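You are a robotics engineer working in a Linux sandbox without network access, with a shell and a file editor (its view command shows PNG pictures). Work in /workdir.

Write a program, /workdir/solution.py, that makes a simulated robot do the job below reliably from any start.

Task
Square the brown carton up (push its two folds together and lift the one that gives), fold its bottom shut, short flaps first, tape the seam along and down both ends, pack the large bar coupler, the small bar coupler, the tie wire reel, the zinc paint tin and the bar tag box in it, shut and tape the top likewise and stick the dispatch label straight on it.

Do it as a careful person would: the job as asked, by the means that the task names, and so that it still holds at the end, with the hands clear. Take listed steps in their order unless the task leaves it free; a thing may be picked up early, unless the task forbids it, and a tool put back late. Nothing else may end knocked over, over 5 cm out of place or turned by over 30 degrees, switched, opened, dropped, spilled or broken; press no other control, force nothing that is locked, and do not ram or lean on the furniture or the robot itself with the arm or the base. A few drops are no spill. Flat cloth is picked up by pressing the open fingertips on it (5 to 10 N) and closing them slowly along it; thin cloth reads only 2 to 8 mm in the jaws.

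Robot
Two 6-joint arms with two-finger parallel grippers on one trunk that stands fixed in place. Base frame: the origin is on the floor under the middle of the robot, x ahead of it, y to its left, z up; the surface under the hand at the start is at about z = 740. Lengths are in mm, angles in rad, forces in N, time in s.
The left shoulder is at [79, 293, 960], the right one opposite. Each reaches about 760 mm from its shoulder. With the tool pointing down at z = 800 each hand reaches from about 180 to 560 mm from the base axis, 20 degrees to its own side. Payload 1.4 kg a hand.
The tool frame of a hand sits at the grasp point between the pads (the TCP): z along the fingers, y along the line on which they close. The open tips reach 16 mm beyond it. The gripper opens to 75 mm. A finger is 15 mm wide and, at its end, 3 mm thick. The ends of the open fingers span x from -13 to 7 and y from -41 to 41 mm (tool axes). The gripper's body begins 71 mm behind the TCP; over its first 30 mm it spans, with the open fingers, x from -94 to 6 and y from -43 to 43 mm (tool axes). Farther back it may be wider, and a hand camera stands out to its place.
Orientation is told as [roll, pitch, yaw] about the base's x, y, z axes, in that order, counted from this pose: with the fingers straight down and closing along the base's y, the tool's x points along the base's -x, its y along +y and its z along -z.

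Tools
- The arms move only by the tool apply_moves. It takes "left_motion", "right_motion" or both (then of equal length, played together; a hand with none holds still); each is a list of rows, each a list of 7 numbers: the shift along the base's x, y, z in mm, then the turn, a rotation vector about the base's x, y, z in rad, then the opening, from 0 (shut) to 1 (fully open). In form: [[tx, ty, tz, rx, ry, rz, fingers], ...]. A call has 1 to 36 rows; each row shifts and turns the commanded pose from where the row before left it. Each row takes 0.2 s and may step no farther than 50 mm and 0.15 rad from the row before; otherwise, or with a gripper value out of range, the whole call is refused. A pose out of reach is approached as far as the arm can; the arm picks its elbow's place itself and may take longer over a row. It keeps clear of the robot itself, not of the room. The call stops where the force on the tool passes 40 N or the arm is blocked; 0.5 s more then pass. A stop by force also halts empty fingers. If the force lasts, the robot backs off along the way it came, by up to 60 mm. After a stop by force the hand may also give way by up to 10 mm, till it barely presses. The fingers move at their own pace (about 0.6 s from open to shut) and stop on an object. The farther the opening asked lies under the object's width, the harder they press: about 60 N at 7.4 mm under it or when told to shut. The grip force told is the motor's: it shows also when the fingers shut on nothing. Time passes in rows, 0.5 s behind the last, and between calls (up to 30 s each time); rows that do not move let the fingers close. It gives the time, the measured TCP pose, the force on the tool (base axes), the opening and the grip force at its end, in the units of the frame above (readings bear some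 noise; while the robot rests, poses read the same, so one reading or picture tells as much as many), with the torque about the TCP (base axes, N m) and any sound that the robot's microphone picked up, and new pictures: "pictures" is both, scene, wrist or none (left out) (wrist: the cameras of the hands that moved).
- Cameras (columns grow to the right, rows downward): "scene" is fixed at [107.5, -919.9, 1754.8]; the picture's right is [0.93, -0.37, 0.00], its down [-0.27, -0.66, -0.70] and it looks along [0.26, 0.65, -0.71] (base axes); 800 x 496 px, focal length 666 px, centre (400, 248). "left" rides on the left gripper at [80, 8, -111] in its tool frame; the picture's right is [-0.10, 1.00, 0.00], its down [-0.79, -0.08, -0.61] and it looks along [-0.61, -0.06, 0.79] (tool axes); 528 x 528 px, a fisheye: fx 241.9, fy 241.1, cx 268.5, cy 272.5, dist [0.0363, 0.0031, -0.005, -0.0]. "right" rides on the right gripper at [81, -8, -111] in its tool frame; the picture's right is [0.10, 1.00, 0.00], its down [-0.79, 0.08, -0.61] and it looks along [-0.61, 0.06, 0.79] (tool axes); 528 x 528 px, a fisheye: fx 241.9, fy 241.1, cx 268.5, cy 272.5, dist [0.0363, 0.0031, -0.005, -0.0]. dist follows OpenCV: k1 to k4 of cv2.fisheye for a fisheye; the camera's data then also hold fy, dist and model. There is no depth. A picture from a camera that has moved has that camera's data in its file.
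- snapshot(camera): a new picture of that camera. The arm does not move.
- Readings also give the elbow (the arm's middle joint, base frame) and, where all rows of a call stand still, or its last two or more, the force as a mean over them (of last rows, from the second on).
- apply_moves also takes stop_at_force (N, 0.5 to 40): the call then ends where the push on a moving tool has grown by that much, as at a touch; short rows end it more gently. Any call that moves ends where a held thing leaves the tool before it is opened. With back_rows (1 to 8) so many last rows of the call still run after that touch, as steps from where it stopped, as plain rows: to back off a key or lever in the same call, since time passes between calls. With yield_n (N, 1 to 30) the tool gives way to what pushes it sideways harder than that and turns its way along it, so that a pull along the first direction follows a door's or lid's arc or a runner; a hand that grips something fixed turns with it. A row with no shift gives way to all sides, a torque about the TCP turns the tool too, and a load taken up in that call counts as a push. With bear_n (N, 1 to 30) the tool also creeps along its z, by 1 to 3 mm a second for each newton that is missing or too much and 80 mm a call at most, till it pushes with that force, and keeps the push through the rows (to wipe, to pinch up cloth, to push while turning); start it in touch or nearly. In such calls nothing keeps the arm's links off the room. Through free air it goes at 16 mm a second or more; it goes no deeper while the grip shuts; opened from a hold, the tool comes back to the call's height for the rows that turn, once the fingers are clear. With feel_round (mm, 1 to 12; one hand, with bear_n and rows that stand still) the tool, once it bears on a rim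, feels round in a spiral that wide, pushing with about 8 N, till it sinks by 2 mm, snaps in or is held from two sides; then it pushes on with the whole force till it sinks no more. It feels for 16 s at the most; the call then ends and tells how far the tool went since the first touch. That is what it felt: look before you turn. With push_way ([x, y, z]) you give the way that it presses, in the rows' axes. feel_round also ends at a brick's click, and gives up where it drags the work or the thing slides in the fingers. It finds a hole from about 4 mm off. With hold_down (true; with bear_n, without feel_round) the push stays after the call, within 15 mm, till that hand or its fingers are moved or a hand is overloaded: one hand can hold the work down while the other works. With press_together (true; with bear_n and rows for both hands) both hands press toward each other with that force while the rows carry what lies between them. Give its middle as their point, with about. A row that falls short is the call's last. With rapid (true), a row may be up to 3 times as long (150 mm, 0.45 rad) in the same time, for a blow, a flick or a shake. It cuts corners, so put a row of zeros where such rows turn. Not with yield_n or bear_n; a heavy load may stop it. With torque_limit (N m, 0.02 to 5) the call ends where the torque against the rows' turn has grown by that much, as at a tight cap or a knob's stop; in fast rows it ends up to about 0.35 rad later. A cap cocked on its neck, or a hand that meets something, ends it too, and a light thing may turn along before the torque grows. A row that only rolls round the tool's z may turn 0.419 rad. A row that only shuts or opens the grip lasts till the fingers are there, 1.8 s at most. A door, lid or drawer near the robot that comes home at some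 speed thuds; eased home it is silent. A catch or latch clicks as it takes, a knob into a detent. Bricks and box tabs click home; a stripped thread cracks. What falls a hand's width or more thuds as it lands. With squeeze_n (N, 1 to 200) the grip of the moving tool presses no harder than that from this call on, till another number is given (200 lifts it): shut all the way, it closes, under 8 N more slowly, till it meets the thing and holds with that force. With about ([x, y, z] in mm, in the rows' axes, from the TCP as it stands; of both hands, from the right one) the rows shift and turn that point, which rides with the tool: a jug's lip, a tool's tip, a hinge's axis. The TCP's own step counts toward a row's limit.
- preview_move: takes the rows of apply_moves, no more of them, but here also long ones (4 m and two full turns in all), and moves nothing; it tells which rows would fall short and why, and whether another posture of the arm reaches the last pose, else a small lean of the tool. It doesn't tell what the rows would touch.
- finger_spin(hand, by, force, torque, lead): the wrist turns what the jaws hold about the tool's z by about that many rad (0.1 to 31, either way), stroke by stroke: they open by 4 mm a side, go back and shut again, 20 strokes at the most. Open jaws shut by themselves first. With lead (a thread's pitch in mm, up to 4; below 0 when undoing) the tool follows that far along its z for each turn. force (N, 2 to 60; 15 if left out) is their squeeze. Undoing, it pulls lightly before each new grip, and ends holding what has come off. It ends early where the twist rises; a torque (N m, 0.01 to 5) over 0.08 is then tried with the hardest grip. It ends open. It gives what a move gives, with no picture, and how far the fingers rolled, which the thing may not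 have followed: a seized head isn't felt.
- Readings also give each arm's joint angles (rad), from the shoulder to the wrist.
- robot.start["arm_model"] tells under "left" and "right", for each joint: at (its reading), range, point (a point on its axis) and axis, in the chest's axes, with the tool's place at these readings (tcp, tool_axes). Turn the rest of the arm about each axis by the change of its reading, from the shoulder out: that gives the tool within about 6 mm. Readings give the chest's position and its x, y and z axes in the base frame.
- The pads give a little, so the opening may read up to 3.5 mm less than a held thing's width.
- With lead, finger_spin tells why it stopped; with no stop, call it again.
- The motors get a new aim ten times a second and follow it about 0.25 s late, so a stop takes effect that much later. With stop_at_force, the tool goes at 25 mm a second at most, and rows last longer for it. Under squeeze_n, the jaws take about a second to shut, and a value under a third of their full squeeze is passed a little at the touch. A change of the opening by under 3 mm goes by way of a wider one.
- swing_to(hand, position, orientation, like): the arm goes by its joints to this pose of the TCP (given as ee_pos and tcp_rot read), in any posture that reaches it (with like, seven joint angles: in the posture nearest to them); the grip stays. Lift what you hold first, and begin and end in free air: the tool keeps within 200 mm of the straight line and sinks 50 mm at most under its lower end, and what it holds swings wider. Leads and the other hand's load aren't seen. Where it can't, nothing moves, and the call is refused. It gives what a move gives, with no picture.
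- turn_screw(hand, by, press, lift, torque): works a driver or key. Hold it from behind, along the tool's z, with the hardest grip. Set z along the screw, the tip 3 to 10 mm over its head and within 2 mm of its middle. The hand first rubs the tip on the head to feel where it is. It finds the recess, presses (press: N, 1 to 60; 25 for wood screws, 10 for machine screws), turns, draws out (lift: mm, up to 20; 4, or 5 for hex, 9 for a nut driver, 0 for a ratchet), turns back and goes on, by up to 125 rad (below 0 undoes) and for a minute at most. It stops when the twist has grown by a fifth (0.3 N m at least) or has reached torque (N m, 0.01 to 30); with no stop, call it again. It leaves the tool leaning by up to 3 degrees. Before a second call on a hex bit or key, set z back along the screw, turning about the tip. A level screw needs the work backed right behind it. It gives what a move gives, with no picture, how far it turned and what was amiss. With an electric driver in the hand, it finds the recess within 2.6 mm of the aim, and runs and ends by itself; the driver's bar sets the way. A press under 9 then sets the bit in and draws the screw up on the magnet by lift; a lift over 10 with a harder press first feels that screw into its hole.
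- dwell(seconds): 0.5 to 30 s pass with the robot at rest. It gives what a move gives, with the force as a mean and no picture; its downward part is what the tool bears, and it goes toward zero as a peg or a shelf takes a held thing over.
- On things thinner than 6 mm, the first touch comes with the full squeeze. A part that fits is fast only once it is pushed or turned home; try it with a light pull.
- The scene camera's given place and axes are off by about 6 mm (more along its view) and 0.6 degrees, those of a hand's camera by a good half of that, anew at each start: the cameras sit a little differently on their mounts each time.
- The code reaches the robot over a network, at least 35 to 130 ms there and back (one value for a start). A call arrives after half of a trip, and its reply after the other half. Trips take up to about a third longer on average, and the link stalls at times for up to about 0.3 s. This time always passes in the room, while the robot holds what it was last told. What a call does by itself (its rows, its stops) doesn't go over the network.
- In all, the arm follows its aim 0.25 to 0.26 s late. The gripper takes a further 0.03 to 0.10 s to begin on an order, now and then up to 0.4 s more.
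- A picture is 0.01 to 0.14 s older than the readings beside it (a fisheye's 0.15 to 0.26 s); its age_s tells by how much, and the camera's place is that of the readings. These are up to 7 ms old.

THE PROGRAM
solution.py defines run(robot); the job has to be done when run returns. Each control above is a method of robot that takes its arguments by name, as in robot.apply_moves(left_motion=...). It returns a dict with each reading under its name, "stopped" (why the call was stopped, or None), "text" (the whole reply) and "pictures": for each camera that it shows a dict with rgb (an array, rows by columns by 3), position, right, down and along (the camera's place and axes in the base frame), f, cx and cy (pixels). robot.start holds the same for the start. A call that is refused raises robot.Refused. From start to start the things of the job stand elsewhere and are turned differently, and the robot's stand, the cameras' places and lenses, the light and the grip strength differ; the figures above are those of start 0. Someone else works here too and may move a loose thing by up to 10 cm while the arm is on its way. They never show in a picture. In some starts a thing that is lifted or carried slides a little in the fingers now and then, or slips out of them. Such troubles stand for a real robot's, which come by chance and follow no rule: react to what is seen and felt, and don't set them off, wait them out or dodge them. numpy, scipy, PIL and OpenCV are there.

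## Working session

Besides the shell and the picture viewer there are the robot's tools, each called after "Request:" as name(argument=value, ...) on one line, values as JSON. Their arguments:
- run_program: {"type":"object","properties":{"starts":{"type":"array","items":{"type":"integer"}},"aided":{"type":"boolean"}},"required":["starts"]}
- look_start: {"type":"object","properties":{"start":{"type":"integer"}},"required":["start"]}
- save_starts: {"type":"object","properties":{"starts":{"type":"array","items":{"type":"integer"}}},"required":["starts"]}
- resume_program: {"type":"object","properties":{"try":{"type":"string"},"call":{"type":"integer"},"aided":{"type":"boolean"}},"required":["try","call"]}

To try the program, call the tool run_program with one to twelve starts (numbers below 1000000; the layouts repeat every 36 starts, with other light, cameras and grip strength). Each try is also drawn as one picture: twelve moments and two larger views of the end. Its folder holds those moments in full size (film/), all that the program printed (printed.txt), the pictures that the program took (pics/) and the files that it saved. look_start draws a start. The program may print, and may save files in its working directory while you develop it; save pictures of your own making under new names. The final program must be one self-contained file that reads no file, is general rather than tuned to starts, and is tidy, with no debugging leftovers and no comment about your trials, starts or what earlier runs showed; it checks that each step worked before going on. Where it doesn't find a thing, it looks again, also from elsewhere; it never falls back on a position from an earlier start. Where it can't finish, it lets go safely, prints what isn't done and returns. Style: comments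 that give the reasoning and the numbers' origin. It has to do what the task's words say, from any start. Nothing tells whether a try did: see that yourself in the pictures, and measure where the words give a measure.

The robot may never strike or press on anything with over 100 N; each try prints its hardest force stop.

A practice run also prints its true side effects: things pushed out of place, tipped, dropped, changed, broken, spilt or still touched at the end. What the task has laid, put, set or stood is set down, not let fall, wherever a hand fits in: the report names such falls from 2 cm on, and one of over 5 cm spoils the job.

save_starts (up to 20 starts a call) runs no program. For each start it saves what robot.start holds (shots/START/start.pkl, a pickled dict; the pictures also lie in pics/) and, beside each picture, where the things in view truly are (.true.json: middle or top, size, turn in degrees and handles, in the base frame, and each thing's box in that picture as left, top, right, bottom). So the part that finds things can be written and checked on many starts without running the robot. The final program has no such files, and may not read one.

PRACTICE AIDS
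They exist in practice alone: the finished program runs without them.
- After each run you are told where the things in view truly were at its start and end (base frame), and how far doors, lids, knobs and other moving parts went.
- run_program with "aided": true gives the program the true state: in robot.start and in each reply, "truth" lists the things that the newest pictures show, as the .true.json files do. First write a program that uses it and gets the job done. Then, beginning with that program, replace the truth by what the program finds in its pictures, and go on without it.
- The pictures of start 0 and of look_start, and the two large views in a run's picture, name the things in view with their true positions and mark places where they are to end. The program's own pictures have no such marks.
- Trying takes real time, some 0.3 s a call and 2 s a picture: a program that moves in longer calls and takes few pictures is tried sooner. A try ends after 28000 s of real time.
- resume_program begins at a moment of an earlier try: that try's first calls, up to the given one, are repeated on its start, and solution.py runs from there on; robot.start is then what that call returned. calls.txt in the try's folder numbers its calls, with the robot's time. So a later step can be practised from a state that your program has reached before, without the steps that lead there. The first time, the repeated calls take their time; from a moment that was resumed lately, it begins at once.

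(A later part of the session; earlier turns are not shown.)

Request:
run_program(starts=[52,37,39,40,41,42,43,44,45,46,47,54], aided=true)

```text
start 52: the program ran to its end; ended at 1269 s after 653 calls; force stops 0; side effects: none; picture: runs/091_start52/film.png
truly, at the start (base frame, mm): large bar coupler middle [389.0, 222.0, 756.0], turned 117.0 degrees; brown carton inside top [465.0, -145.0, 828.0], turned -90.0 degrees; small bar coupler middle [512.0, 241.0, 753.0], turned 137.0 degrees; tie wire reel middle [694.0, -44.0, 755.0], turned -109.0 degrees; zinc paint tin middle [548.0, 68.0, 760.0], turned -15.0 degrees; bar tag box middle [632.0, 194.0, 755.0], turned 104.0 degrees; dispatch label middle [655.0, 70.0, 815.0], turned -90.0 degrees; brown carton left bottom flap middle [420.0, -110.0, 749.0], turned to 0.0 degrees (shut 90.0, open 0.0); brown carton front bottom flap middle [416.0, -145.0, 742.0], turned to 0.0 degrees (shut 90.0, open 0.0); brown carton left wall middle [510.0, -110.0, 749.0], turned to 2.0 degrees (shut 90.0, open 0.0); brown carton back bottom flap middle [416.0, -315.0, 752.0], turned to 0.0 degrees (shut 90.0, open 0.0); brown carton back wall middle [510.0, -315.0, 752.0], turned to 178.0 degrees (shut 90.0, open 0.0); brown carton left top flap middle [600.0, -110.0, 749.0], turned to 0.0 degrees (shut 90.0, open 0.0); brown carton front top flap middle [604.0, -145.0, 742.0], turned to 0.0 degrees (shut 90.0, open 0.0); brown carton back top flap middle [604.0, -315.0, 752.0], turned to 0.0 degrees (shut 90.0, open 0.0); label feeder middle [681.0, 70.0, 777.0], turned -90.0 degrees
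truly, at the end (base frame, mm): brown carton middle [533.0, -124.0, 792.0], turned -83.0 degrees; dispatch label middle [404.0, -141.0, 845.0], turned -173.0 degrees; brown carton right top flap middle [456.0, -214.0, 839.0], turned to 89.8 degrees (shut 90.0, open 0.0); brown carton back top flap middle [404.0, -141.0, 843.0], turned to 90.1 degrees (shut 90.0, open 0.0)
truly, parts that move: brown carton left bottom flap turns from 90 (shut) to 0 (open) degrees: 0 at the start, 0 to 164 on the way, 89.7 at the end; brown carton front bottom flap turns from 90 (shut) to 0 (open) degrees: 0 at the start, 0 to 90.3 on the way, 90 at the end; brown carton left wall turns from 90 (shut) to 0 (open) degrees: 2 at the start, 2 to 135 on the way, 89.3 at the end; brown carton back bottom flap turns from 90 (shut) to 0 (open) degrees: 0 at the start, 0 to 90.3 on the way, 90 at the end; brown carton back wall turns from 90 (shut) to 0 (open) degrees: 178 at the start, 45 to 178 on the way, 90.7 at the end; brown carton left top flap turns from 90 (shut) to 0 (open) degrees: 0 at the start, 0 to 163.5 on the way, 89.8 at the end; brown carton front top flap turns from 90 (shut) to 0 (open) degrees: 0 at the start, 0 to 90.2 on the way, 90 at the end; brown carton back top flap turns from 90 (shut) to 0 (open) degrees: 0 at the start, 0 to 90.3 on the way, 90.1 at the end

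start 37: the program ran to its end; ended at 997 s after 500 calls; force stops 0; side effects: none; picture: runs/091_start37/film.png
truly, at the start (base frame, mm): brown carton middle [360.0, -145.0, 742.0], turned -90.0 degrees; large bar coupler middle [269.0, 209.0, 756.0], turned -13.0 degrees; brown carton inside top [315.0, -145.0, 828.0], turned -90.0 degrees; small bar coupler middle [284.0, 15.0, 753.0], turned 34.0 degrees; tie wire reel middle [209.0, 97.0, 755.0], turned 84.0 degrees; zinc paint tin middle [369.0, 62.0, 760.0], turned -11.0 degrees; bar tag box middle [432.0, 258.0, 755.0], turned -26.0 degrees; dispatch label middle [505.0, 70.0, 815.0], turned -90.0 degrees; brown carton left bottom flap middle [270.0, -110.0, 749.0], turned to 0.0 degrees (shut 90.0, open 0.0); brown carton front bottom flap middle [266.0, -145.0, 742.0], turned to 0.0 degrees (shut 90.0, open 0.0); brown carton left wall middle [360.0, -110.0, 749.0], turned to 2.0 degrees (shut 90.0, open 0.0); brown carton back bottom flap middle [266.0, -315.0, 752.0], turned to 0.0 degrees (shut 90.0, open 0.0); brown carton back wall middle [360.0, -315.0, 752.0], turned to 178.0 degrees (shut 90.0, open 0.0); brown carton left top flap middle [450.0, -110.0, 749.0], turned to 0.0 degrees (shut 90.0, open 0.0); brown carton front top flap middle [454.0, -145.0, 742.0], turned to 0.0 degrees (shut 90.0, open 0.0); brown carton back top flap middle [454.0, -315.0, 752.0], turned to 0.0 degrees (shut 90.0, open 0.0)
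truly, at the end (base frame, mm): brown carton middle [513.0, -131.0, 792.0], turned -79.0 degrees; dispatch label middle [384.0, -155.0, 845.0], turned -169.0 degrees; brown carton right top flap middle [443.0, -226.0, 839.0], turned to 89.9 degrees (shut 90.0, open 0.0); brown carton back top flap middle [385.0, -157.0, 843.0], turned to 90.1 degrees (shut 90.0, open 0.0); brown carton front top flap middle [471.0, -140.0, 843.0], turned to 90.1 degrees (shut 90.0, open 0.0)
truly, parts that move: brown carton left bottom flap turns from 90 (shut) to 0 (open) degrees: 0 at the start, 0 to 158.6 on the way, 89.7 at the end; brown carton front bottom flap turns from 90 (shut) to 0 (open) degrees: 0 at the start, -10.9 to 90.3 on the way, 90 at the end; brown carton left wall turns from 90 (shut) to 0 (open) degrees: 2 at the start, 2 to 134.9 on the way, 89.8 at the end; brown carton back bottom flap turns from 90 (shut) to 0 (open) degrees: 0 at the start, -15.7 to 90.3 on the way, 90 at the end; brown carton back wall turns from 90 (shut) to 0 (open) degrees: 178 at the start, 45.1 to 178 on the way, 90.2 at the end; brown carton left top flap turns from 90 (shut) to 0 (open) degrees: 0 at the start, 0 to 163.3 on the way, 89.9 at the end; brown carton front top flap turns from 90 (shut) to 0 (open) degrees: 0 at the start, -0.3 to 90.3 on the way, 90.1 at the end; brown carton back top flap turns from 90 (shut) to 0 (open) degrees: 0 at the start, -0.2 to 90.3 on the way, 90.1 at the end

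start 39: the program ran to its end; ended at 1029 s after 496 calls; force stops 0; side effects: none; picture: runs/091_start39/film.png
truly, at the start (base frame, mm): brown carton middle [405.0, -52.0, 742.0], turned -122.0 degrees; large bar coupler middle [218.0, 175.0, 756.0], turned 161.0 degrees; brown carton inside top [367.0, -28.0, 828.0], turned -122.0 degrees; small bar coupler middle [581.0, 314.0, 753.0], turned 177.0 degrees; tie wire reel middle [248.0, 307.0, 755.0], turned 162.0 degrees; zinc paint tin middle [321.0, 162.0, 760.0], turned -58.0 degrees; bar tag box middle [336.0, 385.0, 755.0], turned 102.0 degrees; dispatch label middle [521.0, 168.0, 815.0], turned -96.0 degrees; brown carton front bottom flap middle [325.0, -2.0, 742.0], turned to 0.0 degrees (shut 90.0, open 0.0); brown carton left bottom flap middle [347.0, 25.0, 749.0], turned to 0.0 degrees (shut 90.0, open 0.0); brown carton back bottom flap middle [236.0, -147.0, 752.0], turned to 0.0 degrees (shut 90.0, open 0.0); brown carton left wall middle [424.0, -22.0, 749.0], turned to 2.0 degrees (shut 90.0, open 0.0); brown carton right bottom flap middle [220.0, -178.0, 745.0], turned to -0.0 degrees (shut 90.0, open 0.0); brown carton back wall middle [315.0, -196.0, 752.0], turned to 178.0 degrees (shut 90.0, open 0.0); brown carton front top flap middle [485.0, -102.0, 742.0], turned to 0.0 degrees (shut 90.0, open 0.0); brown carton left top flap middle [500.0, -70.0, 749.0], turned to 0.0 degrees (shut 90.0, open 0.0)
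truly, at the end (base frame, mm): brown carton middle [548.0, -117.0, 792.0], turned -82.0 degrees; dispatch label middle [421.0, -136.0, 845.0], turned -172.0 degrees; brown carton right top flap middle [472.0, -207.0, 839.0], turned to 89.9 degrees (shut 90.0, open 0.0); brown carton back top flap middle [419.0, -135.0, 843.0], turned to 90.1 degrees (shut 90.0, open 0.0)
truly, parts that move: brown carton front bottom flap turns from 90 (shut) to 0 (open) degrees: 0 at the start, -6.3 to 90.3 on the way, 90 at the end; brown carton left bottom flap turns from 90 (shut) to 0 (open) degrees: 0 at the start, 0 to 161.5 on the way, 89.7 at the end; brown carton back bottom flap turns from 90 (shut) to 0 (open) degrees: 0 at the start, -7.8 to 90.3 on the way, 90 at the end; brown carton left wall turns from 90 (shut) to 0 (open) degrees: 2 at the start, 2 to 134.1 on the way, 89.3 at the end; brown carton right bottom flap turns from 90 (shut) to 0 (open) degrees: -0 at the start, -0 to 161.7 on the way, 89.7 at the end; brown carton back wall turns from 90 (shut) to 0 (open) degrees: 178 at the start, 45.9 to 178 on the way, 90.7 at the end; brown carton front top flap turns from 90 (shut) to 0 (open) degrees: 0 at the start, -0.1 to 90.3 on the way, 90.1 at the end; brown carton left top flap turns from 90 (shut) to 0 (open) degrees: 0 at the start, 0 to 164 on the way, 89.9 at the end

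start 40: the program ran to its end; ended at 1041 s after 503 calls; force stops 0; side effects: none; picture: runs/091_start40/film.png
truly, at the start (base frame, mm): large bar coupler middle [297.0, 89.0, 756.0], turned -177.0 degrees; brown carton inside top [415.0, -145.0, 828.0], turned -90.0 degrees; small bar coupler middle [340.0, 220.0, 753.0], turned -120.0 degrees; tie wire reel middle [488.0, 22.0, 755.0], turned 95.0 degrees; zinc paint tin middle [362.0, 138.0, 760.0], turned 86.0 degrees; bar tag box middle [444.0, 137.0, 755.0], turned 88.0 degrees; dispatch label middle [605.0, 70.0, 815.0], turned -90.0 degrees; brown carton left bottom flap middle [370.0, -110.0, 749.0], turned to 0.0 degrees (shut 90.0, open 0.0); brown carton front bottom flap middle [366.0, -145.0, 742.0], turned to 0.0 degrees (shut 90.0, open 0.0); brown carton left wall middle [460.0, -110.0, 749.0], turned to 2.0 degrees (shut 90.0, open 0.0); brown carton back bottom flap middle [366.0, -315.0, 752.0], turned to 0.0 degrees (shut 90.0, open 0.0); label feeder middle [631.0, 70.0, 777.0], turned -90.0 degrees; brown carton left top flap middle [550.0, -110.0, 749.0], turned to 0.0 degrees (shut 90.0, open 0.0); brown carton back wall middle [460.0, -315.0, 752.0], turned to 178.0 degrees (shut 90.0, open 0.0); brown carton front top flap middle [554.0, -145.0, 742.0], turned to 0.0 degrees (shut 90.0, open 0.0)
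truly, at the end (base frame, mm): brown carton middle [541.0, -124.0, 792.0], turned -84.0 degrees; dispatch label middle [411.0, -143.0, 845.0], turned -176.0 degrees; brown carton right top flap middle [463.0, -212.0, 839.0], turned to 89.9 degrees (shut 90.0, open 0.0); brown carton back top flap middle [411.0, -139.0, 843.0], turned to 90.1 degrees (shut 90.0, open 0.0)
truly, parts that move: brown carton left bottom flap turns from 90 (shut) to 0 (open) degrees: 0 at the start, 0 to 163.7 on the way, 89.7 at the end; brown carton front bottom flap turns from 90 (shut) to 0 (open) degrees: 0 at the start, 0 to 90.3 on the way, 90 at the end; brown carton left wall turns from 90 (shut) to 0 (open) degrees: 2 at the start, 2 to 133.4 on the way, 89.5 at the end; brown carton back bottom flap turns from 90 (shut) to 0 (open) degrees: 0 at the start, 0 to 90.3 on the way, 90 at the end; brown carton left top flap turns from 90 (shut) to 0 (open) degrees: 0 at the start, 0 to 164.2 on the way, 89.9 at the end; brown carton back wall turns from 90 (shut) to 0 (open) degrees: 178 at the start, 46.6 to 178 on the way, 90.5 at the end; brown carton front top flap turns from 90 (shut) to 0 (open) degrees: 0 at the start, -0.1 to 90.3 on the way, 90.1 at the end; brown carton back top flap turns from 90 (shut) to 0 (open) degrees: 0 at the start, -0.4 to 90.3 on the way, 90.1 at the end

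start 41: the program ran to its end; ended at 985 s after 483 calls; force stops 0; side effects: none; picture: runs/091_start41/film.png
truly, at the start (base frame, mm): brown carton middle [410.0, -145.0, 742.0], turned -90.0 degrees; large bar coupler middle [305.0, 55.0, 756.0], turned -90.0 degrees; brown carton inside top [365.0, -145.0, 828.0], turned -90.0 degrees; small bar coupler middle [471.0, 259.0, 753.0], turned -47.0 degrees; tie wire reel middle [402.0, 46.0, 755.0], turned -95.0 degrees; zinc paint tin middle [314.0, 213.0, 760.0], turned -29.0 degrees; bar tag box middle [495.0, 185.0, 755.0], turned 0.0 degrees; dispatch label middle [555.0, 70.0, 815.0], turned -90.0 degrees; brown carton left bottom flap middle [320.0, -110.0, 749.0], turned to 0.0 degrees (shut 90.0, open 0.0); brown carton front bottom flap middle [316.0, -145.0, 742.0], turned to 0.0 degrees (shut 90.0, open 0.0); brown carton left wall middle [410.0, -110.0, 749.0], turned to 2.0 degrees (shut 90.0, open 0.0); brown carton back bottom flap middle [316.0, -315.0, 752.0], turned to 0.0 degrees (shut 90.0, open 0.0); brown carton back wall middle [410.0, -315.0, 752.0], turned to 178.0 degrees (shut 90.0, open 0.0); brown carton left top flap middle [500.0, -110.0, 749.0], turned to 0.0 degrees (shut 90.0, open 0.0); brown carton front top flap middle [504.0, -145.0, 742.0], turned to 0.0 degrees (shut 90.0, open 0.0); brown carton back top flap middle [504.0, -315.0, 752.0], turned to 0.0 degrees (shut 90.0, open 0.0)
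truly, at the end (base frame, mm): brown carton middle [549.0, -125.0, 792.0], turned -83.0 degrees; dispatch label middle [421.0, -141.0, 845.0], turned -174.0 degrees; brown carton right top flap middle [471.0, -214.0, 839.0], turned to 89.9 degrees (shut 90.0, open 0.0); brown carton back top flap middle [419.0, -142.0, 843.0], turned to 90.1 degrees (shut 90.0, open 0.0)
truly, parts that move: brown carton left bottom flap turns from 90 (shut) to 0 (open) degrees: 0 at the start, 0 to 163.2 on the way, 89.7 at the end; brown carton front bottom flap turns from 90 (shut) to 0 (open) degrees: 0 at the start, -7.5 to 90.3 on the way, 90 at the end; brown carton left wall turns from 90 (shut) to 0 (open) degrees: 2 at the start, 2 to 134.3 on the way, 89.5 at the end; brown carton back bottom flap turns from 90 (shut) to 0 (open) degrees: 0 at the start, -8.7 to 90.3 on the way, 90 at the end; brown carton back wall turns from 90 (shut) to 0 (open) degrees: 178 at the start, 45.7 to 178 on the way, 90.5 at the end; brown carton left top flap turns from 90 (shut) to 0 (open) degrees: 0 at the start, 0 to 162.8 on the way, 89.9 at the end; brown carton front top flap turns from 90 (shut) to 0 (open) degrees: 0 at the start, -0.1 to 90.3 on the way, 90.1 at the end; brown carton back top flap turns from 90 (shut) to 0 (open) degrees: 0 at the start, -0.5 to 90.3 on the way, 90.1 at the end

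start 42: the program ran to its end; ended at 1193 s after 603 calls; force stops 1, the hardest at 40 N; side effects: none; picture: runs/091_start42/film.png
truly, at the start (base frame, mm): brown carton middle [465.0, -76.0, 742.0], turned -67.0 degrees; large bar coupler middle [445.0, 153.0, 756.0], turned -118.0 degrees; brown carton inside top [424.0, -94.0, 828.0], turned -67.0 degrees; small bar coupler middle [460.0, 305.0, 753.0], turned 91.0 degrees; tie wire reel middle [570.0, 206.0, 755.0], turned -56.0 degrees; zinc paint tin middle [380.0, 327.0, 760.0], turned -34.0 degrees; bar tag box middle [568.0, 358.0, 755.0], turned 43.0 degrees; dispatch label middle [697.0, 182.0, 815.0], turned -99.0 degrees; brown carton left bottom flap middle [368.0, -80.0, 749.0], turned to 0.0 degrees (shut 90.0, open 0.0); brown carton front bottom flap middle [379.0, -113.0, 742.0], turned to 0.0 degrees (shut 90.0, open 0.0); brown carton left wall middle [451.0, -44.0, 749.0], turned to 2.0 degrees (shut 90.0, open 0.0); brown carton back bottom flap middle [445.0, -270.0, 752.0], turned to 0.0 degrees (shut 90.0, open 0.0); brown carton left top flap middle [534.0, -9.0, 749.0], turned to 0.0 degrees (shut 90.0, open 0.0); brown carton front top flap middle [551.0, -40.0, 742.0], turned to 0.0 degrees (shut 90.0, open 0.0); brown carton back wall middle [532.0, -233.0, 752.0], turned to 178.0 degrees (shut 90.0, open 0.0); brown carton back top flap middle [618.0, -196.0, 752.0], turned to 0.0 degrees (shut 90.0, open 0.0)
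truly, at the end (base frame, mm): brown carton middle [552.0, -119.0, 792.0], turned -81.0 degrees; dispatch label middle [425.0, -140.0, 845.0], turned -172.0 degrees; brown carton right top flap middle [478.0, -211.0, 839.0], turned to 89.9 degrees (shut 90.0, open 0.0); brown carton back top flap middle [423.0, -141.0, 843.0], turned to 90.1 degrees (shut 90.0, open 0.0)
truly, parts that move: brown carton left bottom flap turns from 90 (shut) to 0 (open) degrees: 0 at the start, 0 to 163.5 on the way, 89.7 at the end; brown carton front bottom flap turns from 90 (shut) to 0 (open) degrees: 0 at the start, -3.5 to 90.3 on the way, 90 at the end; brown carton left wall turns from 90 (shut) to 0 (open) degrees: 2 at the start, 2 to 134.2 on the way, 89.4 at the end; brown carton back bottom flap turns from 90 (shut) to 0 (open) degrees: 0 at the start, -3.3 to 90.3 on the way, 90 at the end; brown carton left top flap turns from 90 (shut) to 0 (open) degrees: 0 at the start, 0 to 164.1 on the way, 89.9 at the end; brown carton front top flap turns from 90 (shut) to 0 (open) degrees: 0 at the start, 0 to 90.3 on the way, 90.1 at the end; brown carton back wall turns from 90 (shut) to 0 (open) degrees: 178 at the start, 45.8 to 178 on the way, 90.6 at the end; brown carton back top flap turns from 90 (shut) to 0 (open) degrees: 0 at the start, -0.2 to 90.3 on the way, 90.1 at the end

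start 43: the program ran to its end; ended at 915 s after 438 calls; force stops 0; side effects: none; picture: runs/091_start43/film.png
truly, at the start (base frame, mm): brown carton middle [415.0, -193.0, 742.0], turned -98.0 degrees; large bar coupler middle [336.0, 155.0, 756.0], turned 26.0 degrees; brown carton inside top [371.0, -187.0, 828.0], turned -98.0 degrees; small bar coupler middle [408.0, 38.0, 753.0], turned -73.0 degrees; tie wire reel middle [490.0, 29.0, 755.0], turned -84.0 degrees; zinc paint tin middle [476.0, 197.0, 760.0], turned 100.0 degrees; bar tag box middle [585.0, 210.0, 755.0], turned -50.0 degrees; dispatch label middle [617.0, 62.0, 815.0], turned -92.0 degrees; brown carton left bottom flap middle [331.0, -146.0, 749.0], turned to 0.0 degrees (shut 90.0, open 0.0); brown carton front bottom flap middle [322.0, -180.0, 742.0], turned to 0.0 degrees (shut 90.0, open 0.0); brown carton left wall middle [420.0, -158.0, 749.0], turned to 2.0 degrees (shut 90.0, open 0.0); brown carton left top flap middle [509.0, -171.0, 749.0], turned to 0.0 degrees (shut 90.0, open 0.0); brown carton back bottom flap middle [298.0, -348.0, 752.0], turned to 0.0 degrees (shut 90.0, open 0.0); brown carton front top flap middle [508.0, -206.0, 742.0], turned to 0.0 degrees (shut 90.0, open 0.0); brown carton back wall middle [391.0, -361.0, 752.0], turned to 178.0 degrees (shut 90.0, open 0.0); brown carton back top flap middle [484.0, -374.0, 752.0], turned to 0.0 degrees (shut 90.0, open 0.0)
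truly, at the end (base frame, mm): brown carton middle [559.0, -144.0, 792.0], turned -85.0 degrees; dispatch label middle [428.0, -156.0, 845.0], turned -176.0 degrees; brown carton right top flap middle [478.0, -230.0, 839.0], turned to 89.8 degrees (shut 90.0, open 0.0); brown carton back top flap middle [429.0, -156.0, 843.0], turned to 90.1 degrees (shut 90.0, open 0.0)
truly, parts that move: brown carton left bottom flap turns from 90 (shut) to 0 (open) degrees: 0 at the start, 0 to 164.7 on the way, 89.7 at the end; brown carton front bottom flap turns from 90 (shut) to 0 (open) degrees: 0 at the start, -1.4 to 90.3 on the way, 90 at the end; brown carton left wall turns from 90 (shut) to 0 (open) degrees: 2 at the start, 2 to 133.9 on the way, 89.5 at the end; brown carton left top flap turns from 90 (shut) to 0 (open) degrees: 0 at the start, 0 to 163.9 on the way, 89.8 at the end; brown carton back bottom flap turns from 90 (shut) to 0 (open) degrees: 0 at the start, 0 to 90.3 on the way, 90 at the end; brown carton front top flap turns from 90 (shut) to 0 (open) degrees: 0 at the start, 0 to 90.3 on the way, 90 at the end; brown carton back wall turns from 90 (shut) to 0 (open) degrees: 178 at the start, 46.1 to 178 on the way, 90.5 at the end; brown carton back top flap turns from 90 (shut) to 0 (open) degrees: 0 at the start, 0 to 90.3 on the way, 90.1 at the end

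start 44: the program ran to its end; ended at 359 s after 149 calls; force stops 0; side effects: none; picture: runs/091_start44/film.png
truly, at the start (base frame, mm): brown carton middle [251.0, -384.0, 742.0], turned -143.0 degrees; large bar coupler middle [489.0, 40.0, 756.0], turned 98.0 degrees; brown carton inside top [225.0, -348.0, 828.0], turned -143.0 degrees; small bar coupler middle [368.0, 57.0, 753.0], turned -134.0 degrees; tie wire reel middle [324.0, -150.0, 755.0], turned -70.0 degrees; zinc paint tin middle [366.0, -65.0, 760.0], turned 158.0 degrees; bar tag box middle [590.0, -107.0, 755.0], turned 125.0 degrees; dispatch label middle [417.0, -206.0, 815.0], turned -133.0 degrees; brown carton left top flap middle [333.0, -435.0, 749.0], turned to 0.0 degrees (shut 90.0, open 0.0); brown carton front top flap middle [307.0, -459.0, 742.0], turned to 0.0 degrees (shut 90.0, open 0.0); brown carton left wall middle [280.0, -363.0, 749.0], turned to 2.0 degrees (shut 90.0, open 0.0); leaflet middle [382.0, -649.0, 873.0], turned -136.0 degrees; brown carton left bottom flap middle [226.0, -290.0, 749.0], turned to 0.0 degrees (shut 90.0, open 0.0); brown carton back top flap middle [171.0, -560.0, 752.0], turned to 0.0 degrees (shut 90.0, open 0.0); brown carton front bottom flap middle [195.0, -308.0, 742.0], turned to 0.0 degrees (shut 90.0, open 0.0); brown carton back wall middle [115.0, -485.0, 752.0], turned to 178.0 degrees (shut 90.0, open 0.0)
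truly, at the end (base frame, mm): large bar coupler middle [489.0, 40.0, 756.0], turned 98.0 degrees; brown carton inside top [225.0, -348.0, 828.0], turned -143.0 degrees; small bar coupler middle [368.0, 57.0, 753.0], turned -134.0 degrees; tie wire reel middle [324.0, -150.0, 755.0], turned -70.0 degrees; zinc paint tin middle [366.0, -65.0, 760.0], turned 158.0 degrees; bar tag box middle [590.0, -107.0, 755.0], turned 125.0 degrees; dispatch label middle [417.0, -206.0, 815.0], turned -133.0 degrees
truly, parts that move: brown carton left top flap turns from 90 (shut) to 0 (open) degrees: 0 at the start, 0 to 0 on the way, 0 at the end; brown carton front top flap turns from 90 (shut) to 0 (open) degrees: 0 at the start, 0 to 0 on the way, 0 at the end; brown carton left wall turns from 90 (shut) to 0 (open) degrees: 2 at the start, 2 to 2 on the way, 2 at the end; brown carton left bottom flap turns from 90 (shut) to 0 (open) degrees: 0 at the start, 0 to 0 on the way, 0 at the end; brown carton back top flap turns from 90 (shut) to 0 (open) degrees: 0 at the start, 0 to 0 on the way, 0 at the end; brown carton front bottom flap turns from 90 (shut) to 0 (open) degrees: 0 at the start, 0 to 0 on the way, 0 at the end; brown carton back wall turns from 90 (shut) to 0 (open) degrees: 178 at the start, 178 to 178 on the way, 178 at the end; brown carton back bottom flap turns from 90 (shut) to 0 (open) degrees: 0 at the start, 0 to 0 on the way, 0 at the end

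start 45: the program ran to its end; ended at 1478 s after 835 calls; force stops 0; side effects: none; picture: runs/091_start45/film.png
truly, at the start (base frame, mm): brown carton middle [434.0, -170.0, 742.0], turned -71.0 degrees; large bar coupler middle [399.0, 248.0, 756.0], turned 84.0 degrees; brown carton inside top [392.0, -185.0, 828.0], turned -71.0 degrees; small bar coupler middle [370.0, 178.0, 753.0], turned 69.0 degrees; tie wire reel middle [531.0, 45.0, 755.0], turned 92.0 degrees; zinc paint tin middle [559.0, 254.0, 760.0], turned 179.0 degrees; bar tag box middle [496.0, 137.0, 755.0], turned 43.0 degrees; dispatch label middle [628.0, 122.0, 815.0], turned -78.0 degrees; brown carton left bottom flap middle [338.0, -167.0, 749.0], turned to 0.0 degrees (shut 90.0, open 0.0); brown carton front bottom flap middle [346.0, -201.0, 742.0], turned to 0.0 degrees (shut 90.0, open 0.0); brown carton left wall middle [423.0, -137.0, 749.0], turned to 2.0 degrees (shut 90.0, open 0.0); brown carton left top flap middle [508.0, -108.0, 749.0], turned to 0.0 degrees (shut 90.0, open 0.0); brown carton front top flap middle [523.0, -139.0, 742.0], turned to 0.0 degrees (shut 90.0, open 0.0); brown carton back bottom flap middle [402.0, -362.0, 752.0], turned to 0.0 degrees (shut 90.0, open 0.0); brown carton back wall middle [490.0, -331.0, 752.0], turned to 178.0 degrees (shut 90.0, open 0.0); brown carton back top flap middle [579.0, -300.0, 752.0], turned to 0.0 degrees (shut 90.0, open 0.0)
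truly, at the end (base frame, mm): brown carton middle [539.0, -140.0, 792.0], turned -86.0 degrees; dispatch label middle [519.0, 65.0, 740.0], turned -62.0 degrees; brown carton right top flap middle [458.0, -226.0, 839.0], turned to 90.0 degrees (shut 90.0, open 0.0); brown carton back top flap middle [409.0, -151.0, 843.0], turned to 90.3 degrees (shut 90.0, open 0.0); brown carton front top flap middle [496.0, -143.0, 843.0], turned to 90.2 degrees (shut 90.0, open 0.0)
truly, parts that move: brown carton left bottom flap turns from 90 (shut) to 0 (open) degrees: 0 at the start, 0 to 162.1 on the way, 89.7 at the end; brown carton front bottom flap turns from 90 (shut) to 0 (open) degrees: 0 at the start, -7.9 to 90.3 on the way, 90 at the end; brown carton left wall turns from 90 (shut) to 0 (open) degrees: 2 at the start, 2 to 133.7 on the way, 89.4 at the end; brown carton left top flap turns from 90 (shut) to 0 (open) degrees: 0 at the start, 0 to 164 on the way, 90 at the end; brown carton front top flap turns from 90 (shut) to 0 (open) degrees: 0 at the start, 0 to 90.3 on the way, 90.2 at the end; brown carton back bottom flap turns from 90 (shut) to 0 (open) degrees: 0 at the start, -12.2 to 90.3 on the way, 90 at the end; brown carton back wall turns from 90 (shut) to 0 (open) degrees: 178 at the start, 46.3 to 178 on the way, 90.6 at the end; brown carton back top flap turns from 90 (shut) to 0 (open) degrees: 0 at the start, -0.3 to 90.3 on the way, 90.3 at the end

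start 46: the program ran to its end; ended at 992 s after 483 calls; force stops 0; side effects: none; picture: runs/091_start46/film.png
truly, at the start (base frame, mm): brown carton middle [410.0, -95.0, 742.0], turned -90.0 degrees; large bar coupler middle [442.0, 321.0, 756.0], turned 174.0 degrees; brown carton inside top [365.0, -95.0, 828.0], turned -90.0 degrees; small bar coupler middle [438.0, 67.0, 753.0], turned 75.0 degrees; tie wire reel middle [411.0, 173.0, 755.0], turned -69.0 degrees; zinc paint tin middle [296.0, 297.0, 760.0], turned 149.0 degrees; bar tag box middle [525.0, 269.0, 755.0], turned 132.0 degrees; dispatch label middle [555.0, 120.0, 815.0], turned -90.0 degrees; brown carton left bottom flap middle [320.0, -60.0, 749.0], turned to 0.0 degrees (shut 90.0, open 0.0); brown carton front bottom flap middle [316.0, -95.0, 742.0], turned to 0.0 degrees (shut 90.0, open 0.0); brown carton left wall middle [410.0, -60.0, 749.0], turned to 2.0 degrees (shut 90.0, open 0.0); brown carton back bottom flap middle [316.0, -265.0, 752.0], turned to 0.0 degrees (shut 90.0, open 0.0); brown carton left top flap middle [500.0, -60.0, 749.0], turned to 0.0 degrees (shut 90.0, open 0.0); brown carton front top flap middle [504.0, -95.0, 742.0], turned to 0.0 degrees (shut 90.0, open 0.0); label feeder middle [581.0, 120.0, 777.0], turned -90.0 degrees; brown carton back wall middle [410.0, -265.0, 752.0], turned to 178.0 degrees (shut 90.0, open 0.0)
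truly, at the end (base frame, mm): brown carton middle [542.0, -126.0, 792.0], turned -83.0 degrees; dispatch label middle [417.0, -141.0, 845.0], turned -173.0 degrees; brown carton right top flap middle [465.0, -214.0, 839.0], turned to 89.9 degrees (shut 90.0, open 0.0); brown carton back top flap middle [413.0, -141.0, 843.0], turned to 90.1 degrees (shut 90.0, open 0.0)
truly, parts that move: brown carton left bottom flap turns from 90 (shut) to 0 (open) degrees: 0 at the start, 0 to 162.5 on the way, 89.7 at the end; brown carton front bottom flap turns from 90 (shut) to 0 (open) degrees: 0 at the start, -2.3 to 90.3 on the way, 90 at the end; brown carton left wall turns from 90 (shut) to 0 (open) degrees: 2 at the start, 2 to 134 on the way, 89.7 at the end; brown carton back bottom flap turns from 90 (shut) to 0 (open) degrees: 0 at the start, -2.2 to 90.3 on the way, 90 at the end; brown carton left top flap turns from 90 (shut) to 0 (open) degrees: 0 at the start, 0 to 164.1 on the way, 89.9 at the end; brown carton front top flap turns from 90 (shut) to 0 (open) degrees: 0 at the start, -0.1 to 90.3 on the way, 90 at the end; brown carton back wall turns from 90 (shut) to 0 (open) degrees: 178 at the start, 46 to 178 on the way, 90.3 at the end; brown carton back top flap turns from 90 (shut) to 0 (open) degrees: 0 at the start, 0 to 90.3 on the way, 90.1 at the end

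start 47: the program ran to its end; ended at 991 s after 488 calls; force stops 0; side effects: none; picture: runs/091_start47/film.png
truly, at the start (base frame, mm): brown carton middle [360.0, -34.0, 742.0], turned -89.0 degrees; large bar coupler middle [326.0, 168.0, 756.0], turned -52.0 degrees; brown carton inside top [316.0, -35.0, 828.0], turned -89.0 degrees; small bar coupler middle [289.0, 383.0, 753.0], turned 65.0 degrees; tie wire reel middle [422.0, 185.0, 755.0], turned 158.0 degrees; zinc paint tin middle [367.0, 331.0, 760.0], turned -161.0 degrees; bar tag box middle [528.0, 410.0, 755.0], turned 45.0 degrees; dispatch label middle [555.0, 220.0, 815.0], turned -90.0 degrees; brown carton left bottom flap middle [270.0, -1.0, 749.0], turned to 0.0 degrees (shut 90.0, open 0.0); brown carton front bottom flap middle [266.0, -36.0, 742.0], turned to 0.0 degrees (shut 90.0, open 0.0); brown carton left wall middle [360.0, 1.0, 749.0], turned to 2.0 degrees (shut 90.0, open 0.0); brown carton back bottom flap middle [270.0, -206.0, 752.0], turned to 0.0 degrees (shut 90.0, open 0.0); brown carton left top flap middle [450.0, 3.0, 749.0], turned to 0.0 degrees (shut 90.0, open 0.0); brown carton front top flap middle [454.0, -32.0, 742.0], turned to 0.0 degrees (shut 90.0, open 0.0); brown carton back wall middle [364.0, -204.0, 752.0], turned to 178.0 degrees (shut 90.0, open 0.0); brown carton back top flap middle [457.0, -202.0, 752.0], turned to 0.0 degrees (shut 90.0, open 0.0)
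truly, at the end (base frame, mm): brown carton middle [527.0, -124.0, 792.0], turned -82.0 degrees; dispatch label middle [399.0, -147.0, 845.0], turned -173.0 degrees; brown carton right top flap middle [453.0, -215.0, 839.0], turned to 89.9 degrees (shut 90.0, open 0.0); brown carton back top flap middle [398.0, -144.0, 843.0], turned to 90.2 degrees (shut 90.0, open 0.0); brown carton front top flap middle [485.0, -131.0, 843.0], turned to 90.1 degrees (shut 90.0, open 0.0)
truly, parts that move: brown carton left bottom flap turns from 90 (shut) to 0 (open) degrees: 0 at the start, 0 to 163.6 on the way, 89.7 at the end; brown carton front bottom flap turns from 90 (shut) to 0 (open) degrees: 0 at the start, -1.7 to 90.3 on the way, 90 at the end; brown carton left wall turns from 90 (shut) to 0 (open) degrees: 2 at the start, 2 to 133.9 on the way, 89.6 at the end; brown carton back bottom flap turns from 90 (shut) to 0 (open) degrees: 0 at the start, -1.5 to 90.3 on the way, 90 at the end; brown carton left top flap turns from 90 (shut) to 0 (open) degrees: 0 at the start, 0 to 163.5 on the way, 89.9 at the end; brown carton front top flap turns from 90 (shut) to 0 (open) degrees: 0 at the start, 0 to 90.3 on the way, 90.1 at the end; brown carton back wall turns from 90 (shut) to 0 (open) degrees: 178 at the start, 46.1 to 178 on the way, 90.4 at the end; brown carton back top flap turns from 90 (shut) to 0 (open) degrees: 0 at the start, -1.7 to 90.3 on the way, 90.2 at the end

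start 54: the program ran to its end; ended at 296 s after 157 calls; force stops 0; side effects: none; picture: runs/091_start54/film.png
truly, at the start (base frame, mm): brown carton middle [258.0, -322.0, 742.0], turned -135.0 degrees; large bar coupler middle [353.0, -6.0, 756.0], turned 120.0 degrees; brown carton inside top [227.0, -290.0, 828.0], turned -135.0 degrees; small bar coupler middle [634.0, -94.0, 753.0], turned 47.0 degrees; tie wire reel middle [414.0, -145.0, 755.0], turned -180.0 degrees; zinc paint tin middle [428.0, 40.0, 760.0], turned -119.0 degrees; bar tag box middle [599.0, -149.0, 755.0], turned -45.0 degrees; dispatch label middle [513.0, -272.0, 815.0], turned -135.0 degrees; brown carton left wall middle [283.0, -297.0, 749.0], turned to 2.0 degrees (shut 90.0, open 0.0); brown carton left top flap middle [347.0, -360.0, 749.0], turned to 0.0 degrees (shut 90.0, open 0.0); brown carton left bottom flap middle [219.0, -233.0, 749.0], turned to 0.0 degrees (shut 90.0, open 0.0); brown carton front top flap middle [325.0, -388.0, 742.0], turned to 0.0 degrees (shut 90.0, open 0.0); brown carton front bottom flap middle [192.0, -255.0, 742.0], turned to 0.0 degrees (shut 90.0, open 0.0); brown carton back wall middle [138.0, -442.0, 752.0], turned to 178.0 degrees (shut 90.0, open 0.0); brown carton back top flap middle [205.0, -508.0, 752.0], turned to 0.0 degrees (shut 90.0, open 0.0); brown carton back bottom flap middle [72.0, -375.0, 752.0], turned to 0.0 degrees (shut 90.0, open 0.0)
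truly, at the end (base frame, mm): large bar coupler middle [353.0, -6.0, 756.0], turned 120.0 degrees; brown carton inside top [227.0, -290.0, 828.0], turned -135.0 degrees; small bar coupler middle [634.0, -94.0, 753.0], turned 47.0 degrees; tie wire reel middle [414.0, -145.0, 755.0], turned -180.0 degrees; zinc paint tin middle [428.0, 40.0, 760.0], turned -119.0 degrees; bar tag box middle [502.0, 83.0, 755.0], turned 1.0 degrees; dispatch label middle [513.0, -272.0, 815.0], turned -135.0 degrees
truly, parts that move: brown carton left wall turns from 90 (shut) to 0 (open) degrees: 2 at the start, 2 to 2 on the way, 2 at the end; brown carton left top flap turns from 90 (shut) to 0 (open) degrees: 0 at the start, 0 to 0 on the way, 0 at the end; brown carton left bottom flap turns from 90 (shut) to 0 (open) degrees: 0 at the start, 0 to 0 on the way, 0 at the end; brown carton front top flap turns from 90 (shut) to 0 (open) degrees: 0 at the start, 0 to 0 on the way, 0 at the end; brown carton front bottom flap turns from 90 (shut) to 0 (open) degrees: 0 at the start, 0 to 0 on the way, 0 at the end; brown carton back wall turns from 90 (shut) to 0 (open) degrees: 178 at the start, 178 to 178 on the way, 178 at the end; brown carton back top flap turns from 90 (shut) to 0 (open) degrees: 0 at the start, 0 to 0 on the way, 0 at the end; brown carton back bottom flap turns from 90 (shut) to 0 (open) degrees: 0 at the start, 0 to 0 on the way, 0 at the end
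```

```bash
cd /workdir; for s in 52 37 39 40 41 42 43 44 45 46 47 54; do echo "--- $s"; grep -h "SETBACK\|GAVE\|ALL DONE\|fish\|Error\|stays" runs/091_start$s/out.txt | sed "s/'carry_out:[0-9]*', //; s/'//g" | cut -c1-230 | head -9; done; sed -n '/== 13/,$p' runs/091_start45/out.txt | cut -c1-200 | head -40; cat src/70_label.py
```

```text
--- 52
SETBACK 142 the tape gun has slipped out of the fingers [tape:2703, run_gun:2674, travel:946, follow:969, _play2:3317, play:766, send:792, heed:809]
SETBACK 575 the label feeder is not to be seen [lay_label:3130, fetch_label:3110, line_up:1748, locate:1608]
SETBACK 607 the label feeder is not to be seen [lay_label:3130, fetch_label:3110, line_up:1748, locate:1608]
ALL DONE
--- 37
SETBACK 215 the large bar coupler has slipped out of the fingers [pack:3006, take_up:2945, pass_on:2930, shift:2824, fetch:2781, take:1780, _move2:3324, move:838, _play2:3317, play:766, send:792, heed:809]
ALL DONE
--- 39
SETBACK 383 the thing does not stay in its place [tape:2703, run_gun:2673, fetch_gun:2554, line_up:1756]
ALL DONE
--- 40
SETBACK 317 the fingers have missed the bar tag box [pack:3006, take_up:2945, pass_on:2930, shift:2824, fetch:2781, take:1778, grasp:852]
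ALL DONE
--- 41
ALL DONE
--- 42
SETBACK 66 a fingertip slipped off its fold [square_up:2001, unfold:1975]
SETBACK 325 the zinc paint tin has slipped out of the fingers [pack:3006, take_up:2945, pass_on:2930, shift:2829, put:1787, lower:1769, _move2:3324, move:838, _play2:3317, play:766, send:792, heed:809]
SETBACK 451 stopped in row 2 (right hand): the force on the tool passed its limit at 40 N (the readings are from after the stop); the commanded pose is now the measured one [tape:2703, run_gun:2679, check_gun:2607, return_gun:2629
ALL DONE
--- 43
ALL DONE
--- 44
SETBACK 19 left hand out of reach, approached as far as the arm can: row 2 (row 2: the arm would meet the other arm; short by 12.0 mm and 0.035 rad) [survey:1726, calibrate:1465, travel:943, travel:946, follow:969, _play2:3317, pl
SETBACK 81 there is no place where both hands reach the folds [square_up:1991, slide_flat:1912]
SETBACK 89 there is no place where both hands reach the folds [square_up:1991, slide_flat:1912]
SETBACK 97 there is no place where both hands reach the folds [square_up:1991, slide_flat:1912]
SETBACK 109 there is no place where both hands reach the folds [square_up:1991, slide_flat:1912]
SETBACK 117 there is no place where both hands reach the folds [square_up:1991, slide_flat:1912]
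SETBACK 124 there is no place where both hands reach the folds [square_up:1991, slide_flat:1912]
SETBACK 136 there is no place where both hands reach the folds [square_up:1991, slide_flat:1912]
SETBACK 144 there is no place where both hands reach the folds [square_up:1991, slide_flat:1912]
--- 45
SETBACK 386 a finger has come down on the bar tag box [pack:3006, take_up:2946, fetch:2781, take:1777]
SETBACK 579 the label is not in the fingers [lay_label:3142]
SETBACK 615 the label feeder is not to be seen [lay_label:3130, fetch_label:3110, line_up:1748, locate:1608]
SETBACK 651 the label feeder is not to be seen [lay_label:3130, fetch_label:3110, line_up:1748, locate:1608]
SETBACK 687 the label feeder is not to be seen [lay_label:3130, fetch_label:3110, line_up:1748, locate:1608]
SETBACK 722 the label feeder is not to be seen [lay_label:3130, fetch_label:3110, line_up:1748, locate:1608]
SETBACK 758 the label feeder is not to be seen [lay_label:3130, fetch_label:3110, line_up:1748, locate:1608]
SETBACK 793 the label feeder is not to be seen [lay_label:3130, fetch_label:3110, line_up:1748, locate:1608]
SETBACK 829 the label feeder is not to be seen [lay_label:3130, fetch_label:3110, line_up:1748, locate:1608]
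--- 46
ALL DONE
--- 47
SETBACK 16 the views of the carton do not agree [survey:1726, calibrate:1474]
ALL DONE
--- 54
SETBACK 75 the tie wire reel is in the way [square_up:1991, slide_flat:1927, make_room:2850]
SETBACK 83 the tie wire reel is in the way [square_up:1991, slide_flat:1927, make_room:2850]
SETBACK 91 the tie wire reel is in the way [square_up:1991, slide_flat:1927, make_room:2850]
SETBACK 103 the tie wire reel is in the way [square_up:1991, slide_flat:1927, make_room:2850]
SETBACK 111 the tie wire reel is in the way [square_up:1991, slide_flat:1927, make_room:2850]
SETBACK 119 the tie wire reel is in the way [square_up:1991, slide_flat:1927, make_room:2850]
SETBACK 144 the tie wire reel is in the way [square_up:1991, slide_flat:1927, make_room:2850]
SETBACK 152 the tie wire reel is in the way [square_up:1991, slide_flat:1927, make_room:2850]
GAVE UP square the carton up
== 13 lay the label on call 564 t 1082.9 pics 180 cpu 164 wall 1759
  search label feeder 0 740 0.50 637,127 -> 1.00 648,129,193 true 654,128,777
  pinch -5 14 Thing(name='label feeder', x=np.float64(648.117008927949), y=np.float64(129.1992302863696), yaw=np.float64(192.8578185466768), foot=740.0, lie=0) {'name': 'label feeder', 'centre': [654.
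      truth 453,-146,4,90 bbf=90? fbf=90? lbf=90? rbf=90 btf=90 ftf=90 ltf=90 rtf=90 bw=91 lw=89 rw=89
  match 0.93 0.99 195 453,-146,5,90,90,90
  lay -1 36
  label [0. 0. 0. 0. 0.] 0.25 5 411,-177,940 4 {'centre': [411.0, -174.0, 932.0], 'yaw': -176.0, 'tilt': 48, 'foot_top_z': [892.0, 973.0]}
lay the label on: the label is not in the fingers
SETBACK 579 the label is not in the fingers ['lay_label:3142']
 579  l at 409,-144,964 lag -1,1,2 -0,-0,-0 F -1,1,-1 gap 0.1
 579  r at 454,-221,1056 lag 1,-2,1 0,0,0 F -2,-0,-2 gap 0.0
      truth 453,-146,4,90 bbf=90 fbf=90? lbf=90 rbf=90 btf=90 ftf=90 ltf=90 rtf=90 bw=91 lw=89 rw=89
  match 0.12 0.92 62 453,-152,4,90,90,90
  match 0.83 0.89 215 453,-147,5,90,90,90
  match 0.82 0.89 215 453,-147,5,90,90,90
  search label feeder 0 740 0.37 609,120 -> 0.08 606,124,196 true 654,128,777
  search label feeder 0 740 0.31 699,150 -> 0.10 697,162,191 true 654,128,777
  search label feeder 0 740 0.30 679,140 -> 0.22 674,142,192 true 654,128,777
  search label feeder 0 740 0.30 669,135 -> 0.22 675,135,193 true 654,128,777
  search label feeder 0 740 0.41 673,130 -> 0.20 677,129,193 true 654,128,777
  search label feeder 0 740 0.36 678,135 -> 0.21 677,130,193 true 654,128,777
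  search label feeder 0 740 0.31 673,145 -> 0.27 672,158,192 true 654,128,777
lay the label on: the label feeder is not to be seen
SETBACK 615 the label feeder is not to be seen ['lay_label:3130', 'fetch_label:3110', 'line_up:1748', 'locate:1608']
 615  l at 516,75,1021 lag -2,1,0 0,0,0 F -1,1,-2 gap 0.0
 615  r at 390,-295,1243 lag 0,-5,3 -0,-1,-0 F 1,-0,1 gap 0.0
      truth 453,-146,4,90 bbf=90? fbf=90? lbf=90? rbf=90? btf=90 ftf=90 ltf=90 rtf=90? bw=91 lw=89 rw=89?
  match 0.00 0.00 0 447,-154,4,90,90,90
  match 0.85 0.96 311 453,-147,5,90,90,90
  match 0.85 0.96 311 453,-147,5,90,90,90
  search label feeder 0 740 0.31 619,120 -> 0.06 619,120,200 true 654,128,777
  search label feeder 0 740 0.31 694,140 -> 0.01 694,140,190 true 654,128,777
  search label feeder 0 740 0.28 689,140 -> 0.22 675,148,183 true 654,128,777
  search label feeder 0 740 0.44 669,130 -> 0.20 677,127,193 true 654,128,777
  search label feeder 0 740 0.38 663,150 -> 0.00 663,150,110 true 654,128,777
  search label feeder 0 740 0.25 963,-540 -> 0.42 958,-538,141 true 654,128,777
  search label feeder 0 740 0.26 513,85 -> 0.11 513,88,104 true 654,128,777
lay the label on: the label feeder is not to be seen
SETBACK 651 the label feeder is not to be seen ['lay_label:3130', 'fetch_label:3110', 'line_up:1748', 'locate:1608']
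 651  l at 432,86,1001 lag -3,1,-1 0,1,0 F 3,-1,1 gap 0.0
# ---------------------------------------------------------------------------------------------
# Labelling
# ---------------------------------------------------------------------------------------------

LABEL_LENGTH = SIZES[LABEL][0]
PINCH = 17.0  # so much of the label's free end the fingers take
LABEL_ASIDE = 42.0  # from the seam to the label's middle: on one flap, as the board shows it


def strips(frame, bends=(0, 0)):
    """The label as three flat strips. Its frame is where it is pinched, with x along it away from
    the hand and z out of its printed face."""
    parts, hinge = [], frame.child((-PINCH, 0, 0))
    for bend in (0, *bends):
        middle = hinge.child(ZERO, ry(bend)).child((LABEL_LENGTH / 6, 0, 0))
        parts.append(block(LABEL, middle, SIZES[LABEL] / vec(3, 1, 1)))
        hinge = middle.child((LABEL_LENGTH / 6, 0, 0))
    return parts


def fit_label(views, frame, droop=0.0):
    """The label's frame as the views show it, shifted and turned within its own plane; None if
    they do not show it. `droop` is the likely bend between its strips."""
    def moved(x):
        return frame.child((x[0], x[1], 0), rz(x[2]))
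    result = fit(views, lambda x: strips(moved(x), x[3:] + (droop, droop / 4)),
                 (5, 5, 5, droop / 2 + 0.01, droop / 3 + 0.01), 12, paper_edges, spacing=4.0)
    print("  label", result.x, f"{result.support:.2f}", result.count, I(moved(result.x)(40, 0, 0)), I([math.degrees(math.atan2(*moved(result.x).axes[1::-1, 1]))]), {k: TRUTH.get(LABEL, {}).get(k) for k in ("centre", "yaw", "tilt", "foot_top_z")})  # DEV
    return moved(result.x) if result.support > 0.6 else None


def at_label(frame, held, gap=0.0):
    return Aim(frame.origin, frame.axes @ held.axes.T, gap, at=held.origin)


def drawing_way(feeder, skew, dip):
    """From where the camera sees the label, to its free end, and away with it."""
    frame = feeder.frame.child((LABEL_LEAD + LABEL_LENGTH / 2 - PINCH, 0, SIZES[FEEDER][2] / 2), rz(180))

    def at(back, up, steep, gap):
        return Aim(frame(-back, 0, up), frame.axes @ pointing(skew, steep, -90), gap)
    return [at(35, 60, 35, 24), at(28, 2, dip, 24), at(0, 0, dip, 24), at(25, 10, dip, 0),
            at(45, 85, 25, 0)]


DRAWING_CHOICES = list(itertools.product((-15, -10, -5, 0, 10), (8, 14, 20, 26)))


def label_place(carton, side):
    """The frame of the label when it lies as it should, with its pinched end to the left."""
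    return carton.frame.child((side * LABEL_ASIDE, LABEL_LENGTH / 2 - PINCH, LONG_RIM + CARD / 2), rz(-90))


def laying_way(carton, held, side, slope):
    """The hanging end touches down at its place. The hand then swings down around that end, so
    that the label unrolls on the card, and at last draws its sticky lower finger out."""
    place, free = label_place(carton, side), LABEL_LENGTH - PINCH

    def at(angle, back=0, up=0, gap=0):
        arc = (free - (free - 2) * cos(angle) - back, 0, (free - 2) * sin(angle) + up)
        return at_label(place.child(arc, ry(slope)), held, gap)
    hanging, low = slope + 14, slope / 4.5
    return [at(hanging, up=45), at(hanging, up=14), *map(at, np.linspace(hanging, low, 7)),
            at(low, up=4, gap=12), at(low, 40, 4, 12), at(low, 60, 50, 12)]


LAYING_CHOICES = list(itertools.product((-1, 1), (32, 36, 40, 45)))


def laying_cost(side, slope):
    return side + slope


def dab(frame, along, across, heading, dip, roll):
    """The shut fingertips press a spot of the label on."""
    aim = Aim(frame(along - PINCH, across, 1), pointing(heading, dip, roll))
    return [aim.shifted(14 * UP), aim, aim.but(force=-7 * UP)]


def dab_pose(rig, place):
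    return rig.best(rig.right, lambda *pose: dab(place, 95, 0, *pose) + dab(place, 10, 0, *pose),
                    itertools.product(range(30, 91, 15), (50, 60, 70), range(-90, 91, 30)),
                    lambda heading, dip, roll: (abs(roll) / 3 - dip) / 5, least=-8,
                    touch=("carton",), beside=False)


def fetch_label(rig):
    left = rig.left

    def way(_, *choice):
        return drawing_way(rig.things[FEEDER], *choice)

    skew, dip = line_up(rig, partial(locate, rig, FEEDER), way, DRAWING_CHOICES, [left],
                        lambda skew, dip: abs(skew) / 3 + dip / 4, touch=(FEEDER,))[left]
    print("  pinch", skew, dip, rig.things[FEEDER], TRUTH.get(FEEDER))  # DEV
    aims = way(left, skew, dip)
    rig.move({left: aims[1:2]})
    rig.settle(left)
    rig.move({left: aims[2:3]}, 35)
    rig.grip(left, 0)
    peek("left")  # DEV
    held = Frame(TIP, pointing(skew, 0, -90).T)
    left.load = Load(Thing(LABEL, 0, 0, 0), held,
                     np.vstack([strip.balls() for strip in strips(held, (18, 4))]), 0, ZERO)
    rig.move({left: aims[3:]}, 45)


def lay_label(rig):
    left, right = rig.arms
    if rig.label:
        return
    if not left.load:
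        fetch_label(rig)

    def way(_, *choice):
        return laying_way(rig.carton, left.load.frame, *choice)

    side, slope = line_up(rig, partial(locate_carton, rig), way,
                          LAYING_CHOICES, [left], laying_cost, touch=("carton", *GOODS))[left]
    print("  lay", side, slope)  # DEV
    hanging = left.tool.child(left.load.frame.origin, left.load.frame.axes)
    seen = fit_label(look_afresh(rig, hanging(40, 0, -10), hanging.axes[:, 2], right), hanging, 17)
    if seen is None:
        left.load = None
        raise Setback("the label is not in the fingers")
    left.load = replace(left.load, frame=Frame(left.tool.local(seen.origin), left.tool.axes.T @ seen.axes))
    aims, place = way(left, side, slope), label_place(rig.carton, side)
    pose = dab_pose(rig, place)
    rig.travel({right: dab(place, 150, 0, *pose)[0].shifted(25 * UP)})
    rig.move({left: aims[:2]})
    rig.settle(left)
    rig.move({left: aims[2:-3]}, 35)
    peek("right", "scene")  # DEV
    print("   ", TRUTH.get(LABEL))  # DEV
    first, second = dab(place, 95, 0, *pose), dab(place, 60, 0, *pose)
    rig.move({right: first + first[::-1] + second}, 60)
    rig.grip(left, aims[-1].gap)
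    left.load, rig.label = None, place
    rig.move({left: aims[-3:]}, 35)
    rig.move({right: second[::-1]})
    peek("left", "scene")  # DEV
    print("   ", TRUTH.get(LABEL))  # DEV


def press_label(rig):
    right, place = rig.right, rig.label
    pose = dab_pose(rig, place)
    dabs = [dab(place, along, across, *pose)
            for across in (0, -27, 27) for along in (30, 10, 57, 84, 104)]
    park(rig, rig.left)
    rig.travel({right: dabs[0][0]})
    rig.move({right: [aim for each in dabs for aim in each + each[::-1]]}, 60)
    rig.move({right: [right.aim.shifted(40 * UP)]})
    seen = fit_label(look_afresh(rig, place(40, 0, 0), UP, right), place)
    if seen is None or norm(turn_between(place.axes, seen.axes)) > math.radians(5):
        raise Setback("the label does not lie straight")
```

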